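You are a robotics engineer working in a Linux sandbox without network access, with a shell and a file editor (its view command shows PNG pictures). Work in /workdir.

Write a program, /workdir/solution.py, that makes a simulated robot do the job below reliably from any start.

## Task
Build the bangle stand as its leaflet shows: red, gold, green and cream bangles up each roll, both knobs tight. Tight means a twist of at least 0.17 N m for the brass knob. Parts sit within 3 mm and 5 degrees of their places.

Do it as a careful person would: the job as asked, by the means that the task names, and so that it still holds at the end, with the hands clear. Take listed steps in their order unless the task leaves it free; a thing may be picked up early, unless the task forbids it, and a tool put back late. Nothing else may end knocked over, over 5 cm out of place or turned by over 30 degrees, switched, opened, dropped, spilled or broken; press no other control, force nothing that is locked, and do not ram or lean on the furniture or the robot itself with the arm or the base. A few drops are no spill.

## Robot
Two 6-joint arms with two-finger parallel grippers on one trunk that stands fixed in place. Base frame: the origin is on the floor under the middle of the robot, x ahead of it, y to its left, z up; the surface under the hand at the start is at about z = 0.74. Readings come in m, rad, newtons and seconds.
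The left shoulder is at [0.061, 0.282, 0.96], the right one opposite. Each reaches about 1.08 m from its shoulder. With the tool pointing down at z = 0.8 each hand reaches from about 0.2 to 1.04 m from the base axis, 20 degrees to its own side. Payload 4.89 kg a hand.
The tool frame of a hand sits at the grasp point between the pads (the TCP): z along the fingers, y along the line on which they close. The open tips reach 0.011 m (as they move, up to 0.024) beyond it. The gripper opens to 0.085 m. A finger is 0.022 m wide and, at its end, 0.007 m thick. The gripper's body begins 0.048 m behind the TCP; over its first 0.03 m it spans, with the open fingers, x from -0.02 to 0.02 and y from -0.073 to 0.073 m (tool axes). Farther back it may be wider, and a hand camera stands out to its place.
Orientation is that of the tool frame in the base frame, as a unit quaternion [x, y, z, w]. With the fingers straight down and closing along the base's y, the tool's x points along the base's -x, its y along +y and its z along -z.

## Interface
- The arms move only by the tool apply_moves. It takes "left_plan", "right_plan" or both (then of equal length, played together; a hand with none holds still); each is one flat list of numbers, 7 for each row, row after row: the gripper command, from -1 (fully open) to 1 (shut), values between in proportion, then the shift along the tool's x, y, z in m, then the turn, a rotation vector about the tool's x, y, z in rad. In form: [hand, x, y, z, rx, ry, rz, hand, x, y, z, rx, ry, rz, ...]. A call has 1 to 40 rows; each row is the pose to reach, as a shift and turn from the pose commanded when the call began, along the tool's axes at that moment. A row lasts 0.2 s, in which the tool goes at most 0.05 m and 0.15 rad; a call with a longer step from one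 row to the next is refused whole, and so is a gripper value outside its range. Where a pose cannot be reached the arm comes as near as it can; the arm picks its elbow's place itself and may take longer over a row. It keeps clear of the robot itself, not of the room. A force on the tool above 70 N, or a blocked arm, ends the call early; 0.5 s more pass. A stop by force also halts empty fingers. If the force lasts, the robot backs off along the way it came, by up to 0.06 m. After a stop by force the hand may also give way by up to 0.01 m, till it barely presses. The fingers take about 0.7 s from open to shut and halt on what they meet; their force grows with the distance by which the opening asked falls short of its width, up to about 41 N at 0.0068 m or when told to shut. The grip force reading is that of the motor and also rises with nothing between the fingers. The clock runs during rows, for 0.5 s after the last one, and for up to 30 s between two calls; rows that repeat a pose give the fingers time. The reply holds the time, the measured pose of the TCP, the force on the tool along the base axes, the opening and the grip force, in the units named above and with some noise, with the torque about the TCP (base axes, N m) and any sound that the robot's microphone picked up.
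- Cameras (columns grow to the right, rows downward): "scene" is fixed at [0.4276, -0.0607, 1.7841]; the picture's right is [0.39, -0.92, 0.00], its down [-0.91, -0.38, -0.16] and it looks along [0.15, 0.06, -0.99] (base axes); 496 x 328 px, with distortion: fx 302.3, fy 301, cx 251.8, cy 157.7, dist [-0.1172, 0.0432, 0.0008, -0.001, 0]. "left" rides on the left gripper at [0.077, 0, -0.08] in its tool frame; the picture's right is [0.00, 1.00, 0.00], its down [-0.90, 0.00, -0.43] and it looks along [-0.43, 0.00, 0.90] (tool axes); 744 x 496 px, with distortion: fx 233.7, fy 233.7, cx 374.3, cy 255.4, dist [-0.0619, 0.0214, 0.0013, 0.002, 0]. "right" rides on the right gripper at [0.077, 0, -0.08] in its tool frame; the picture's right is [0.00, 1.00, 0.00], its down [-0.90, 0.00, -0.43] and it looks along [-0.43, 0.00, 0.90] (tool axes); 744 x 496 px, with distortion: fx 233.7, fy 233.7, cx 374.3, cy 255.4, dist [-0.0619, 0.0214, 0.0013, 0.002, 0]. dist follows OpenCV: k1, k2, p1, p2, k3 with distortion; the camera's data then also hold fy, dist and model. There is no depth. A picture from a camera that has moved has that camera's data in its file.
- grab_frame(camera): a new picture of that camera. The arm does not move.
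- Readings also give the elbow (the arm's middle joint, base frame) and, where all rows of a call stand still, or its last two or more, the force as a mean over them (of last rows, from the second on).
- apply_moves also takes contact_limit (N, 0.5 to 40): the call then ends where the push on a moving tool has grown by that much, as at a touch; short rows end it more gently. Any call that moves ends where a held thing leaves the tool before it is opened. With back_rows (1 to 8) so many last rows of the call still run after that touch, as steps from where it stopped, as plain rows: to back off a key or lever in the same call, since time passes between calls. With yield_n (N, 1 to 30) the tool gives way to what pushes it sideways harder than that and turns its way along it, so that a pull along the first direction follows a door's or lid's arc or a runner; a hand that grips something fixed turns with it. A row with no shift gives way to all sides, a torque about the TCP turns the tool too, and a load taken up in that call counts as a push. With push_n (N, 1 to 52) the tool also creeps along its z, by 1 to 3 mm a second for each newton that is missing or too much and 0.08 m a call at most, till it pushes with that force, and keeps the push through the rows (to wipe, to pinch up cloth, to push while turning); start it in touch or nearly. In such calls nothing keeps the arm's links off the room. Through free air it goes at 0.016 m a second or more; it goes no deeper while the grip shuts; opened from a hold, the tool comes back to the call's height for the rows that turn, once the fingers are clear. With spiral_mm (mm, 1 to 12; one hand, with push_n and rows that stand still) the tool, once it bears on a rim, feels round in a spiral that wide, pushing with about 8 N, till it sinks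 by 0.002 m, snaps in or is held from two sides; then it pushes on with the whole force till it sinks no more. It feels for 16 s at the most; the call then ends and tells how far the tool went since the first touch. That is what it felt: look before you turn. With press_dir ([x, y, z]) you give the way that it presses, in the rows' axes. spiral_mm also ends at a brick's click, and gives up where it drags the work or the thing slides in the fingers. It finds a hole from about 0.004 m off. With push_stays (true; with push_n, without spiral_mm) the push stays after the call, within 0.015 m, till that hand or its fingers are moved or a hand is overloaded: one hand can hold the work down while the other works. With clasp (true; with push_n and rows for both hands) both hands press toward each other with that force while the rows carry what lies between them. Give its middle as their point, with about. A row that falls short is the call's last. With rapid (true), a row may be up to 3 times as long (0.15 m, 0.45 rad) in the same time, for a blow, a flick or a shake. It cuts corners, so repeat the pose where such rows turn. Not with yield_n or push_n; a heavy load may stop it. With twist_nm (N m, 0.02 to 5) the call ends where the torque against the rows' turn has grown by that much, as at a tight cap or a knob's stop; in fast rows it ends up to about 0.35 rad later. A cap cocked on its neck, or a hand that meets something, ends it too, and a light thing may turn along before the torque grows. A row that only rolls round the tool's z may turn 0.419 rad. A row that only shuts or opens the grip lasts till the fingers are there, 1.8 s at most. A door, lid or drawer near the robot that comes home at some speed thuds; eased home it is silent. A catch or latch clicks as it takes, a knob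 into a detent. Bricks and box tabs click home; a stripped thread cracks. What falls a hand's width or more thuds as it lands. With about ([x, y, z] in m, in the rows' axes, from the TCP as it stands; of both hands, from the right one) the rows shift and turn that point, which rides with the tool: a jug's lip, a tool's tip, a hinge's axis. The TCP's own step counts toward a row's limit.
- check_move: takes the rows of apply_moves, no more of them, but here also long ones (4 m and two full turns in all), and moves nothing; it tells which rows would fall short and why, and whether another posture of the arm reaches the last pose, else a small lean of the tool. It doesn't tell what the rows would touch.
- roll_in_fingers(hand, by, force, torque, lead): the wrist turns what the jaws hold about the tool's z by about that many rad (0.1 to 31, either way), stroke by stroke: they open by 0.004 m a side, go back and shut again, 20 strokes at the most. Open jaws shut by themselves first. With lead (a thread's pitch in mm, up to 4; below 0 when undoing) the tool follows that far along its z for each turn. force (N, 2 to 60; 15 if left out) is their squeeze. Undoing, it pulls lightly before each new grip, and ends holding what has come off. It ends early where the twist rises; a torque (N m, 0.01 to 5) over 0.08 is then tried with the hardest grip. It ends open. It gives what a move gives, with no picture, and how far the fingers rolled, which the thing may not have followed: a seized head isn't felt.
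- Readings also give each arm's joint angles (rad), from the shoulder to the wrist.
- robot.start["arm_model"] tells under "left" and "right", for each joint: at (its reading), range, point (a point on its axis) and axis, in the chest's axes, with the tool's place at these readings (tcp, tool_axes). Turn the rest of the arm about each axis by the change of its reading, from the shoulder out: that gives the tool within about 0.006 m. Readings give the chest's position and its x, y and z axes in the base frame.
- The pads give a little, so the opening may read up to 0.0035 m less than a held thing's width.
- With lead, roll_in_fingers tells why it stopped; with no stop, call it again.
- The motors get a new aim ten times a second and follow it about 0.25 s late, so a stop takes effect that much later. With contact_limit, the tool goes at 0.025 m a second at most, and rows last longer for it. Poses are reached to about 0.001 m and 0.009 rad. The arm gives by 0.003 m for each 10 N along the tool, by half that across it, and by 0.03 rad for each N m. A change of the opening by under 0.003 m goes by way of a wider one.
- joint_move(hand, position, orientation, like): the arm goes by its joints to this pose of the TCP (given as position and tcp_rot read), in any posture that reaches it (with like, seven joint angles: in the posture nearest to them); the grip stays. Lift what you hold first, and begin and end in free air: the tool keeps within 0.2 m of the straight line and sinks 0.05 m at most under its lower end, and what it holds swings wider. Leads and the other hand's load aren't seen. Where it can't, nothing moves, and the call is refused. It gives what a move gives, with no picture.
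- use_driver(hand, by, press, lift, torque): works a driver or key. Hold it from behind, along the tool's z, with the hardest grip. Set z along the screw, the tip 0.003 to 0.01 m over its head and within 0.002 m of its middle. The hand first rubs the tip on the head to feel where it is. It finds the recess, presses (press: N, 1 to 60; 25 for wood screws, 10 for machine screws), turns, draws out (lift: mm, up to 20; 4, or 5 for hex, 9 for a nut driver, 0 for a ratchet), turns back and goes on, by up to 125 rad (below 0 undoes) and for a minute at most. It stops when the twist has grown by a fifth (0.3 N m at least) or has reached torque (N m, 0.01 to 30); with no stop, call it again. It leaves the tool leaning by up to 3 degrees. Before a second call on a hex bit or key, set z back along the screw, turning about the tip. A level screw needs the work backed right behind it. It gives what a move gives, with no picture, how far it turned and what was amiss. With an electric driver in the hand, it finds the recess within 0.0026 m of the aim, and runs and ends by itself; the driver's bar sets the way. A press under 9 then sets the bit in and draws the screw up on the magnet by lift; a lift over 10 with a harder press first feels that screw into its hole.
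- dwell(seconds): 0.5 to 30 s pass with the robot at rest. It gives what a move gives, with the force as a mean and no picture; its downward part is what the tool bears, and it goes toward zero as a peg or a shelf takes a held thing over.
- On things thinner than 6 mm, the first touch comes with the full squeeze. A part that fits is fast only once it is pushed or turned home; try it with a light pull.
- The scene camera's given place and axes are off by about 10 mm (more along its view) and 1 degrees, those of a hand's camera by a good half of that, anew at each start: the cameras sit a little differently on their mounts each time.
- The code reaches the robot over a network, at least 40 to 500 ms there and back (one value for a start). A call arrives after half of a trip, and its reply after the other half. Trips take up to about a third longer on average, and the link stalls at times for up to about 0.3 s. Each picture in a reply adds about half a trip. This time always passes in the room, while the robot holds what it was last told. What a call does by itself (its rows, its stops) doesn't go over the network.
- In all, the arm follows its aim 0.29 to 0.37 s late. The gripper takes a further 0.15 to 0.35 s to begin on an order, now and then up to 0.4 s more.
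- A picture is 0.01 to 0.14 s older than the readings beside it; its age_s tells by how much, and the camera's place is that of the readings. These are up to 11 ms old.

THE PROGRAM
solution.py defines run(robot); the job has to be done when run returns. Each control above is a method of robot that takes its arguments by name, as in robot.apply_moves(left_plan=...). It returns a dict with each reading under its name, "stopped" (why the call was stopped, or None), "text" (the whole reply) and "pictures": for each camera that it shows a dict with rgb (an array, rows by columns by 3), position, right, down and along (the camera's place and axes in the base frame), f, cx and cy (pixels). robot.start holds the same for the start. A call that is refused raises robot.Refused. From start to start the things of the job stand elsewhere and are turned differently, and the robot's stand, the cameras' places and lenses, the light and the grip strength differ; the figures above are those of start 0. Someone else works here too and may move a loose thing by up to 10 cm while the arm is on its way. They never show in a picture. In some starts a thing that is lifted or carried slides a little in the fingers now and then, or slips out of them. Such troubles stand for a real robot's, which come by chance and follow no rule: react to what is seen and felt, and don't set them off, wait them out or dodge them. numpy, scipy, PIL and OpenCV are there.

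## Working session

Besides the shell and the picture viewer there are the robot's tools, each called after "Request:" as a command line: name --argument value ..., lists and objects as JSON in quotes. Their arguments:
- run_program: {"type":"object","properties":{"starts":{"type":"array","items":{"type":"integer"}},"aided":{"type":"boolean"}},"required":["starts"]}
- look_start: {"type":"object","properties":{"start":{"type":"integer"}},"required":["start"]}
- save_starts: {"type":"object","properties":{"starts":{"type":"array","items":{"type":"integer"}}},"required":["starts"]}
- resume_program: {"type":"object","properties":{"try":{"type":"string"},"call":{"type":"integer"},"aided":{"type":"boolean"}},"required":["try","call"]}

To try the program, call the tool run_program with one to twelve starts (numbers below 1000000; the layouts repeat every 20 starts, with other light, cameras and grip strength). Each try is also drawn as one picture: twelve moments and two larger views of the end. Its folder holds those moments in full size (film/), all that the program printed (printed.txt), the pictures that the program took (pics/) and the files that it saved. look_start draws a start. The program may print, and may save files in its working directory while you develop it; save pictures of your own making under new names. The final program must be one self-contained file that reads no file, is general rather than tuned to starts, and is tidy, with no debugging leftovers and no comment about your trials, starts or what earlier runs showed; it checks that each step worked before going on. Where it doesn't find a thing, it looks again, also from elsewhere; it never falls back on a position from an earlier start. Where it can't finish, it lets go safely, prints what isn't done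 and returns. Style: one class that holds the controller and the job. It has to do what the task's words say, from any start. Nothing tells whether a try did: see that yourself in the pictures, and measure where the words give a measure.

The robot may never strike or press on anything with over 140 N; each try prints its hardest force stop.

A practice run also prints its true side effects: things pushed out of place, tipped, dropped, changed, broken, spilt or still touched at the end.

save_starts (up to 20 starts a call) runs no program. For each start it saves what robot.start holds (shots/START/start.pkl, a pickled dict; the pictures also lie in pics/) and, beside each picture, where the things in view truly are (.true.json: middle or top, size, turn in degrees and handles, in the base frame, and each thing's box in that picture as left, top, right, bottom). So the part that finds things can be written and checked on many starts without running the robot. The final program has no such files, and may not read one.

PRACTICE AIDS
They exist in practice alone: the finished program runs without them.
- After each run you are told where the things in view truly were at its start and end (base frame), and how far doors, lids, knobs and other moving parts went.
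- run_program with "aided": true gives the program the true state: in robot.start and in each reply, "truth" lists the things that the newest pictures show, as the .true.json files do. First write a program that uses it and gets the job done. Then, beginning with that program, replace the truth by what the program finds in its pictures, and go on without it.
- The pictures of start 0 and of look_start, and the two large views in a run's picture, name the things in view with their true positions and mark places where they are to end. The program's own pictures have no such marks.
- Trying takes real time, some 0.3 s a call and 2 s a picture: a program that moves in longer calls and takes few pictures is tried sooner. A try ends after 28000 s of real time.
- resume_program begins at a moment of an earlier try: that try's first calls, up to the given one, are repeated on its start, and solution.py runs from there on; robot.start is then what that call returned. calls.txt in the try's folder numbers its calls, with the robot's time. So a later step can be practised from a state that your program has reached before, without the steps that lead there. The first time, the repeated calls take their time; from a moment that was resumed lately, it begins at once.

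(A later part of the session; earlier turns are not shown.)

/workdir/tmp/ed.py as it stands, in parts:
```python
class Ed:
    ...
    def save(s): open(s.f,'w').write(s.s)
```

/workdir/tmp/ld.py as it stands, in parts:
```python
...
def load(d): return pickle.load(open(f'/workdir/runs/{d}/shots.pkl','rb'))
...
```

View /workdir/tmp/a.png

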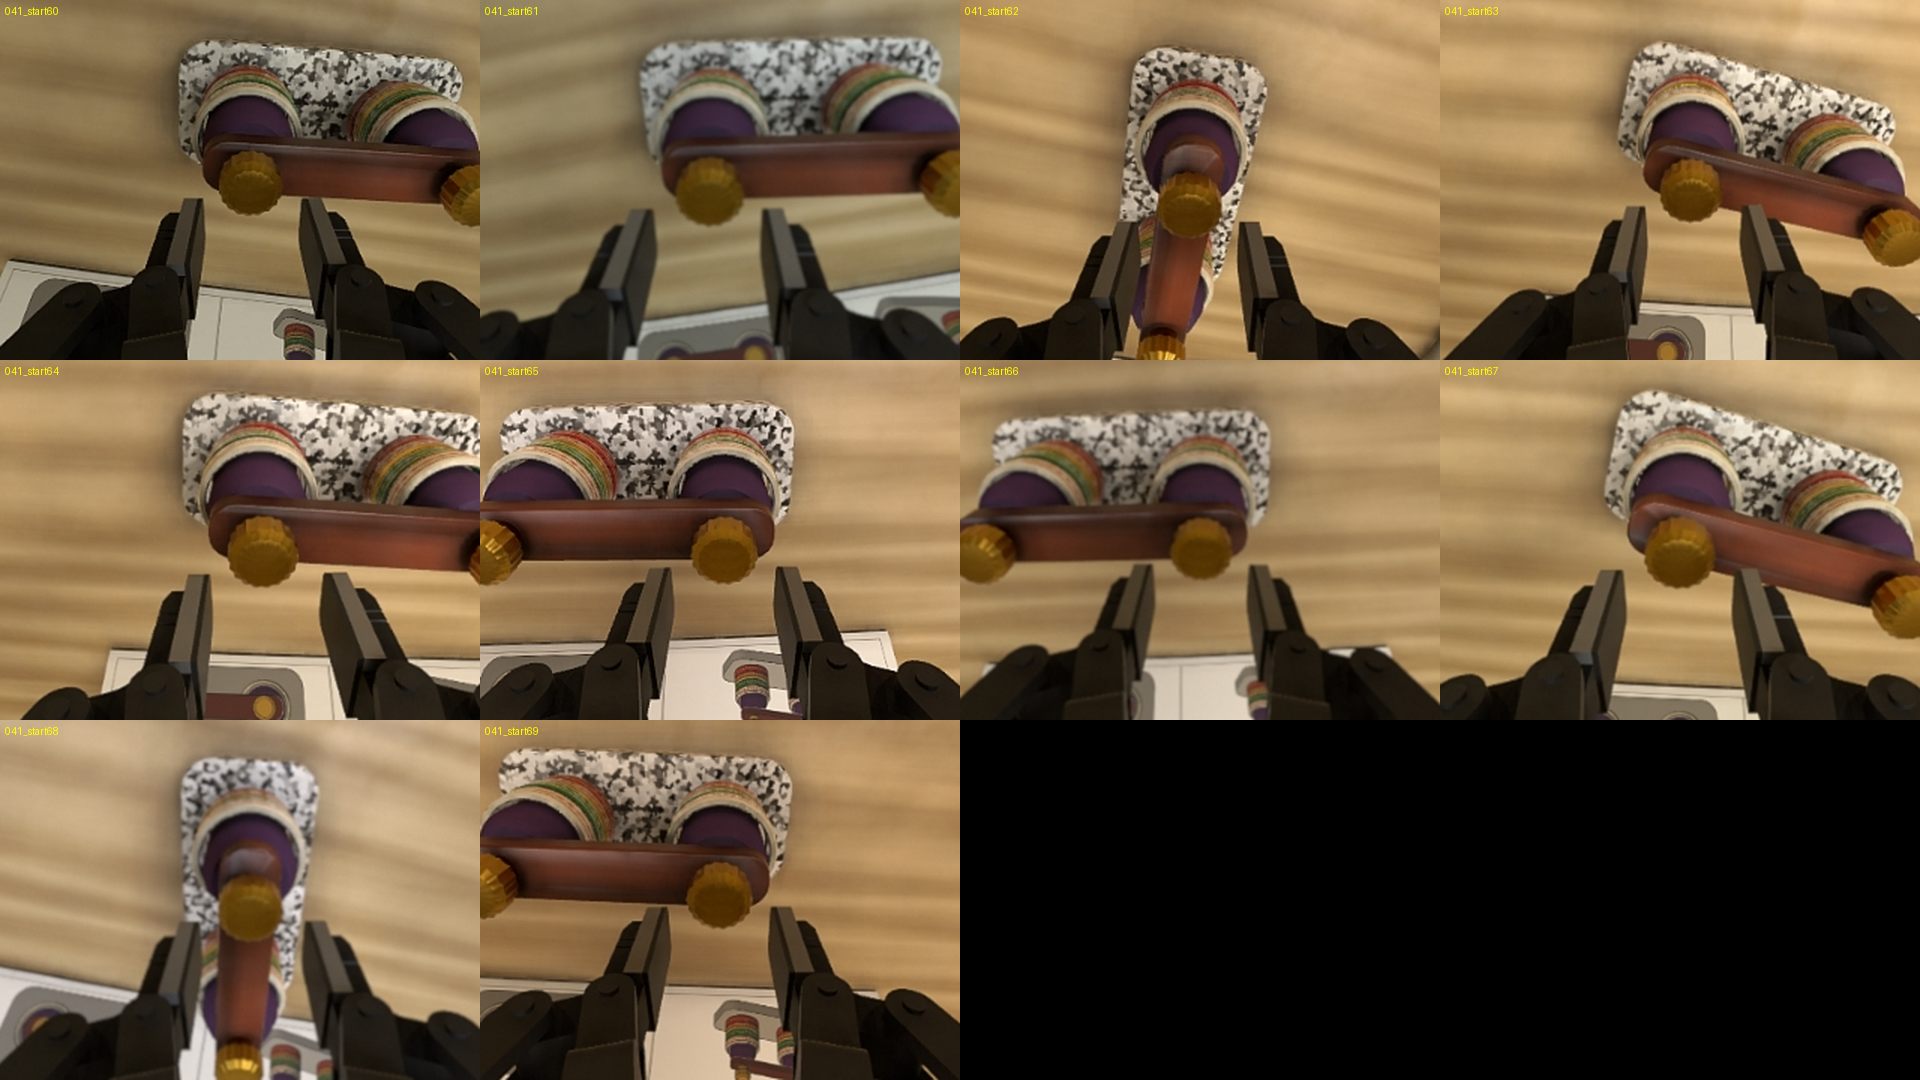

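```bash
cd /workdir/tmp; cat > seq.py <<'P'
import sys,glob,json,numpy as np
for d in sorted(glob.glob('/workdir/runs/'+sys.argv[1]+'*')):
    out=[]
    fs=[f for f in sorted(glob.glob(d+'/pics/*.json')) if not f.split('/')[-1].startswith('000')]
    for f in fs[18:]:
        j=json.load(open(f)); z=j['position'][2]-0.74; n=f.split('/')[-1][:-5]
        out.append((n,z,j['position']))
    print(d[-7:],' '.join('%s%s:%d'%(n.split('_')[0],n.split('_')[1][0],round(z*100)) for n,z,p in out)); print()
P
for s in 61 64 65 66 68 69; do python3 seq.py 041_start$s; done
```

```text
start61 055r:30 059r:19 064r:14 068r:28 075r:25 082l:29 085l:19 090l:14 094l:28 100l:25 106r:30 110r:14 114r:10 118r:24 126r:25 132l:29 136l:13 140l:10 143l:29 146l:30 148l:30 150l:30 152l:36 155l:26 158l:26 161l:26 166l:29 169l:13 174l:10 177l:24 184l:25 188l:29 192l:13 196l:10 199l:24 206l:25 211r:30 215r:14 219r:10 222r:24 229r:25 233r:30 236r:14 241r:10 244r:24 249r:25 255l:29 258l:13 262l:10 266l:24 274l:25 278l:29 282l:13 286l:10 289l:24 299l:25 304r:30 307r:14 312r:10 316r:29 319r:30 321r:30 323r:30 325r:36 328r:26 331r:26 334r:26 338r:30 342r:14 346r:10 349r:24 356r:25 360r:30 364r:14 368r:11 371r:24 377r:25 383l:29 386l:14 390l:11 393l:25 403l:25 486l:25 491r:30 494r:15 498r:11 502r:25 507r:25 590r:26

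start64 056l:29 060l:19 065l:14 069l:28 079l:25 085r:30 089r:19 094r:14 097r:28 107r:25 111r:30 115r:14 120r:11 123r:24 135r:25 141l:29 145l:14 149l:10 152l:24 159l:25 164l:29 167l:13 172l:10 175l:24 183l:25 189r:30 192r:14 196r:10 201r:30 203r:30 205r:30 207r:30 210r:36 212r:26 215r:26 219r:26 223r:30 227r:14 231r:11 234r:25 246r:25 250r:30 254r:14 258r:11 261r:25 271r:25 276l:29 279l:13 284l:10 287l:24 296l:25 301l:29 304l:13 308l:10 311l:24 321l:25 326r:30 330r:14 334r:10 337r:24 346r:25 351r:30 354r:14 358r:11 362r:25 372r:25 377l:29 380l:15 385l:11 388l:25 397l:25 476l:25 481r:30 484r:15 488r:11 491r:25 499r:25 575r:25

start65 057l:29 061l:19 066l:14 070l:28 078l:25 083l:29 087l:19 090l:29 093l:30 096l:19 101l:14 105l:28 112l:25 116l:30 120l:14 125l:10 128l:24 136l:25 142r:30 146r:14 150r:11 154r:24 168r:25 172r:30 176r:14 180r:11 183r:24 190r:25 196l:29 199l:14 204l:10 207l:24 216l:25 221r:30 225r:14 229r:10 232r:24 243r:25 249l:29 252l:13 256l:10 259l:24 272l:25 277l:30 280l:14 284l:10 287l:24 289l:24 298l:25 303r:30 307r:14 311r:11 314r:25 325r:25 330l:29 333l:14 337l:11 341l:30 343l:30 345l:30 347l:30 349l:36 351l:26 355l:26 358l:26 362l:30 365l:14 370l:11 373l:25 384l:25 390r:30 393r:14 397r:11 400r:25 411r:25 496r:26 501l:29 505l:15 509l:11 512l:30 514l:30 516l:30 518l:30 520l:36 522l:26 525l:26 528l:26 546l:36 548l:26 552l:26 555l:26 558l:26 561l:26 564l:26 581l:36 583l:26 586l:26 589l:26 593l:29 596l:14 601l:11 604l:25 611l:25 689l:25

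start66 055l:28 059l:18 064l:13 068l:27 075l:24 082r:30 085r:19 090r:14 094r:29 097r:30 099r:30 102r:30 104r:36 107r:26 110r:26 114r:26 119r:30 122r:19 127r:14 130r:28 137r:25 143l:29 147l:14 151l:10 154l:24 170l:25 176r:30 179r:14 183r:10 187r:24 189r:25 200r:25 204r:30 208r:14 212r:10 215r:24 223r:25 228l:29 232l:13 236l:10 239l:24 246l:25 251r:30 255r:14 259r:10 262r:24 270r:25 275l:30 278l:13 283l:10 286l:24 293l:25 298l:29 301l:14 305l:10 308l:24 320l:25 324l:29 327l:14 332l:10 335l:24 347l:25 352l:29 355l:14 359l:11 362l:25 369l:25 374l:29 377l:15 381l:11 384l:25 394l:25 468l:25 472l:29 475l:15 479l:11 483l:25 490l:25 570l:25

start68 055l:29 059l:19 064l:14 068l:28 081l:25 088r:30 091r:19 096r:14 100r:28 107r:25 113l:29 117l:13 121l:10 125l:24 133l:25 139r:29 142r:14 147r:10 150r:24 157r:25 163l:29 166l:13 171l:10 175l:29 179l:13 183l:10 186l:24 195l:25 201r:29 204r:14 209r:10 212r:24 223r:25 227r:30 230r:14 235r:10 238r:24 243r:25 245r:25 249r:30 251r:30 255l:29 259l:13 263l:10 266l:24 274l:25 278l:29 281l:13 285l:10 289l:24 296l:25 301r:29 305r:14 309r:10 312r:24 319r:25 323r:29 326r:14 330r:11 334r:24 340r:25 345l:28 349l:14 353l:10 356l:24 365l:24 440l:25 445r:29 448r:15 452r:11 456r:25 461r:25 534r:25

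start69 055l:29 059l:19 064l:14 068l:28 074l:25 081r:29 084r:19 088r:30 090r:30 094r:19 098r:14 103r:30 105r:30 108r:30 110r:30 112r:36 115r:26 118r:26 122r:26 127r:30 130r:19 135r:14 138r:28 148r:25 154l:29 157l:13 162l:10 165l:24 176l:25 182r:29 185r:14 190r:10 193r:24 200r:25 204r:30 207r:14 212r:10 215r:24 223r:25 227r:30 230r:14 235r:11 238r:24 244r:25 250l:29 253l:13 258l:10 261l:24 270l:25 275l:29 278l:13 282l:10 285l:24 292l:25 296l:29 299l:13 304l:10 307l:24 314l:25 320r:30 323r:14 327r:10 330r:24 340r:25 345l:29 348l:14 353l:11 357l:24 365l:25 371r:30 374r:15 378r:11 381r:25 389r:25 485r:25 491l:30 494l:14 498l:11 501l:25 510l:25 587l:25
```

```bash
cd /workdir/tmp; cat > m2.py <<'P'
from PIL import Image,ImageDraw
import glob
rows=[(61,[140,143,158]),(61,[312,316,331]),(64,[196,201,215]),(65,[337,341,355]),(65,[509,512,525]),(66,[90,94,110]),(69,[98,103,118]),(65,[552,561,586])]
out=Image.new('RGB',(6*320,4*250))
for i,(s,ns) in enumerate(rows):
    for k,n in enumerate(ns):
        f=glob.glob(f'/workdir/runs/041_start{s}/pics/{n:03d}_*.png')[0]
        im=Image.open(f).convert('RGB').crop((180,100,564,400)).resize((320,250),Image.LANCZOS)
        ImageDraw.Draw(im).text((4,4),f'{s} #{n}',fill=(255,255,0))
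        out.paste(im,(320*(k+3*(i%2)),250*(i//2)))
out.save('a.png')
P
python3 m2.py
```

```text
(no output)
```

View /workdir/tmp/a.png

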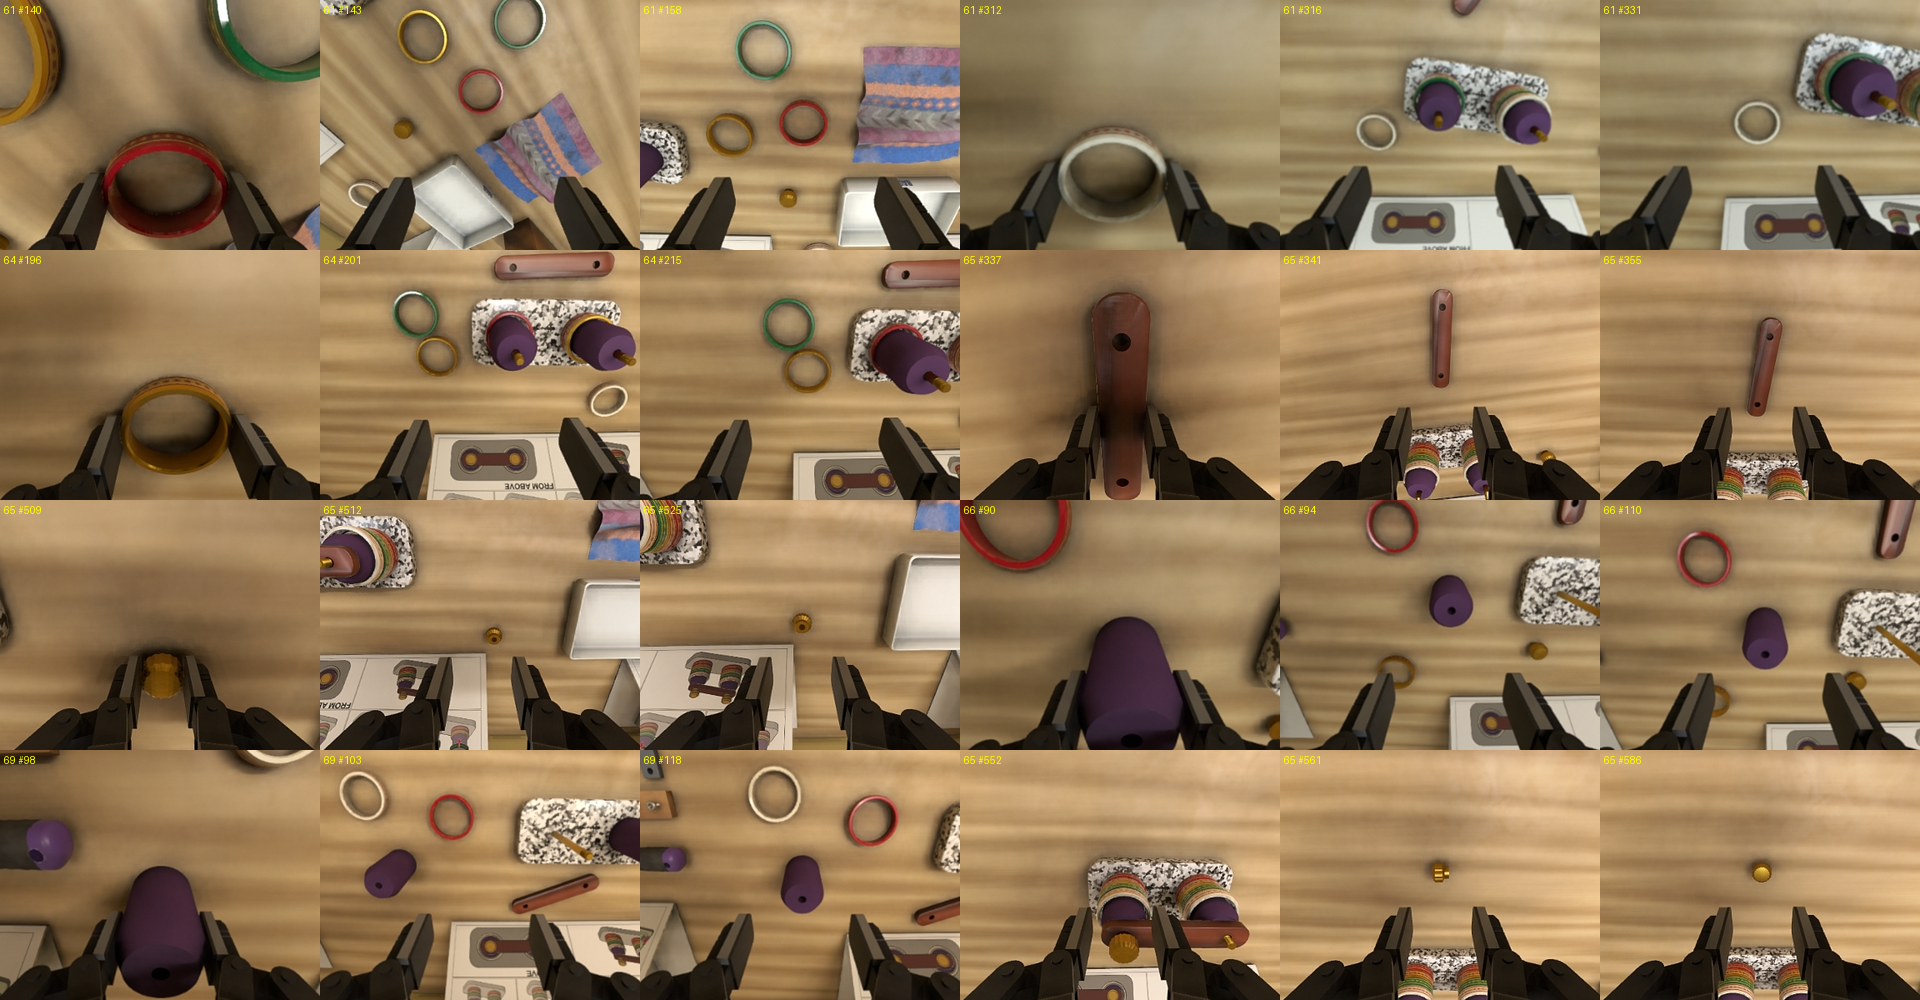

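```bash
cd /workdir/tmp; for r in 035 041; do python3 seq.py $r | awk 'NF{n=gsub(/:30 [0-9]+[lr]:36/,"&"); printf "%s:%d ", $1, n} END{print ""}'; done; cd ..; cmp solution.py runs/035_start50/solution.py && cmp solution.py runs/041_start69/solution.py && echo "same file in all 20 tries"; grep -nE 'open\(|pickle|truth|import |print\(|^class ' solution.py
```

```text
start50:0 start51:0 start52:0 start53:0 start54:0 start55:0 start56:0 start57:0 start58:0 start59:0 
start60:0 start61:2 start62:0 start63:0 start64:1 start65:2 start66:1 start67:0 start68:0 start69:1 
same file in all 20 tries
6:from types import SimpleNamespace as Record
8:import cv2
9:import numpy as np
10:from scipy.optimize import least_squares
11:from scipy.spatial.transform import Rotation
765:def footprint(shape, frame, margin):
805:class BangleStandBuilder:
1047:            heights[footprint(SHAPES[without.kind], without.pose, 0.008)] = 0
1049:            heights[footprint(SHAPES["base"], self.stand, 0.008)] = 0
1053:            heights = np.maximum(heights, top * footprint(SHAPES[kind], frame, 0.001))
1553:            print(f"Stopped: {trouble}. Not done:", ", ".join(map(self.name_of, self.to_do)))
1565:            print(f"The {arm.name} hand could not be taken clear: {trouble}")
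```

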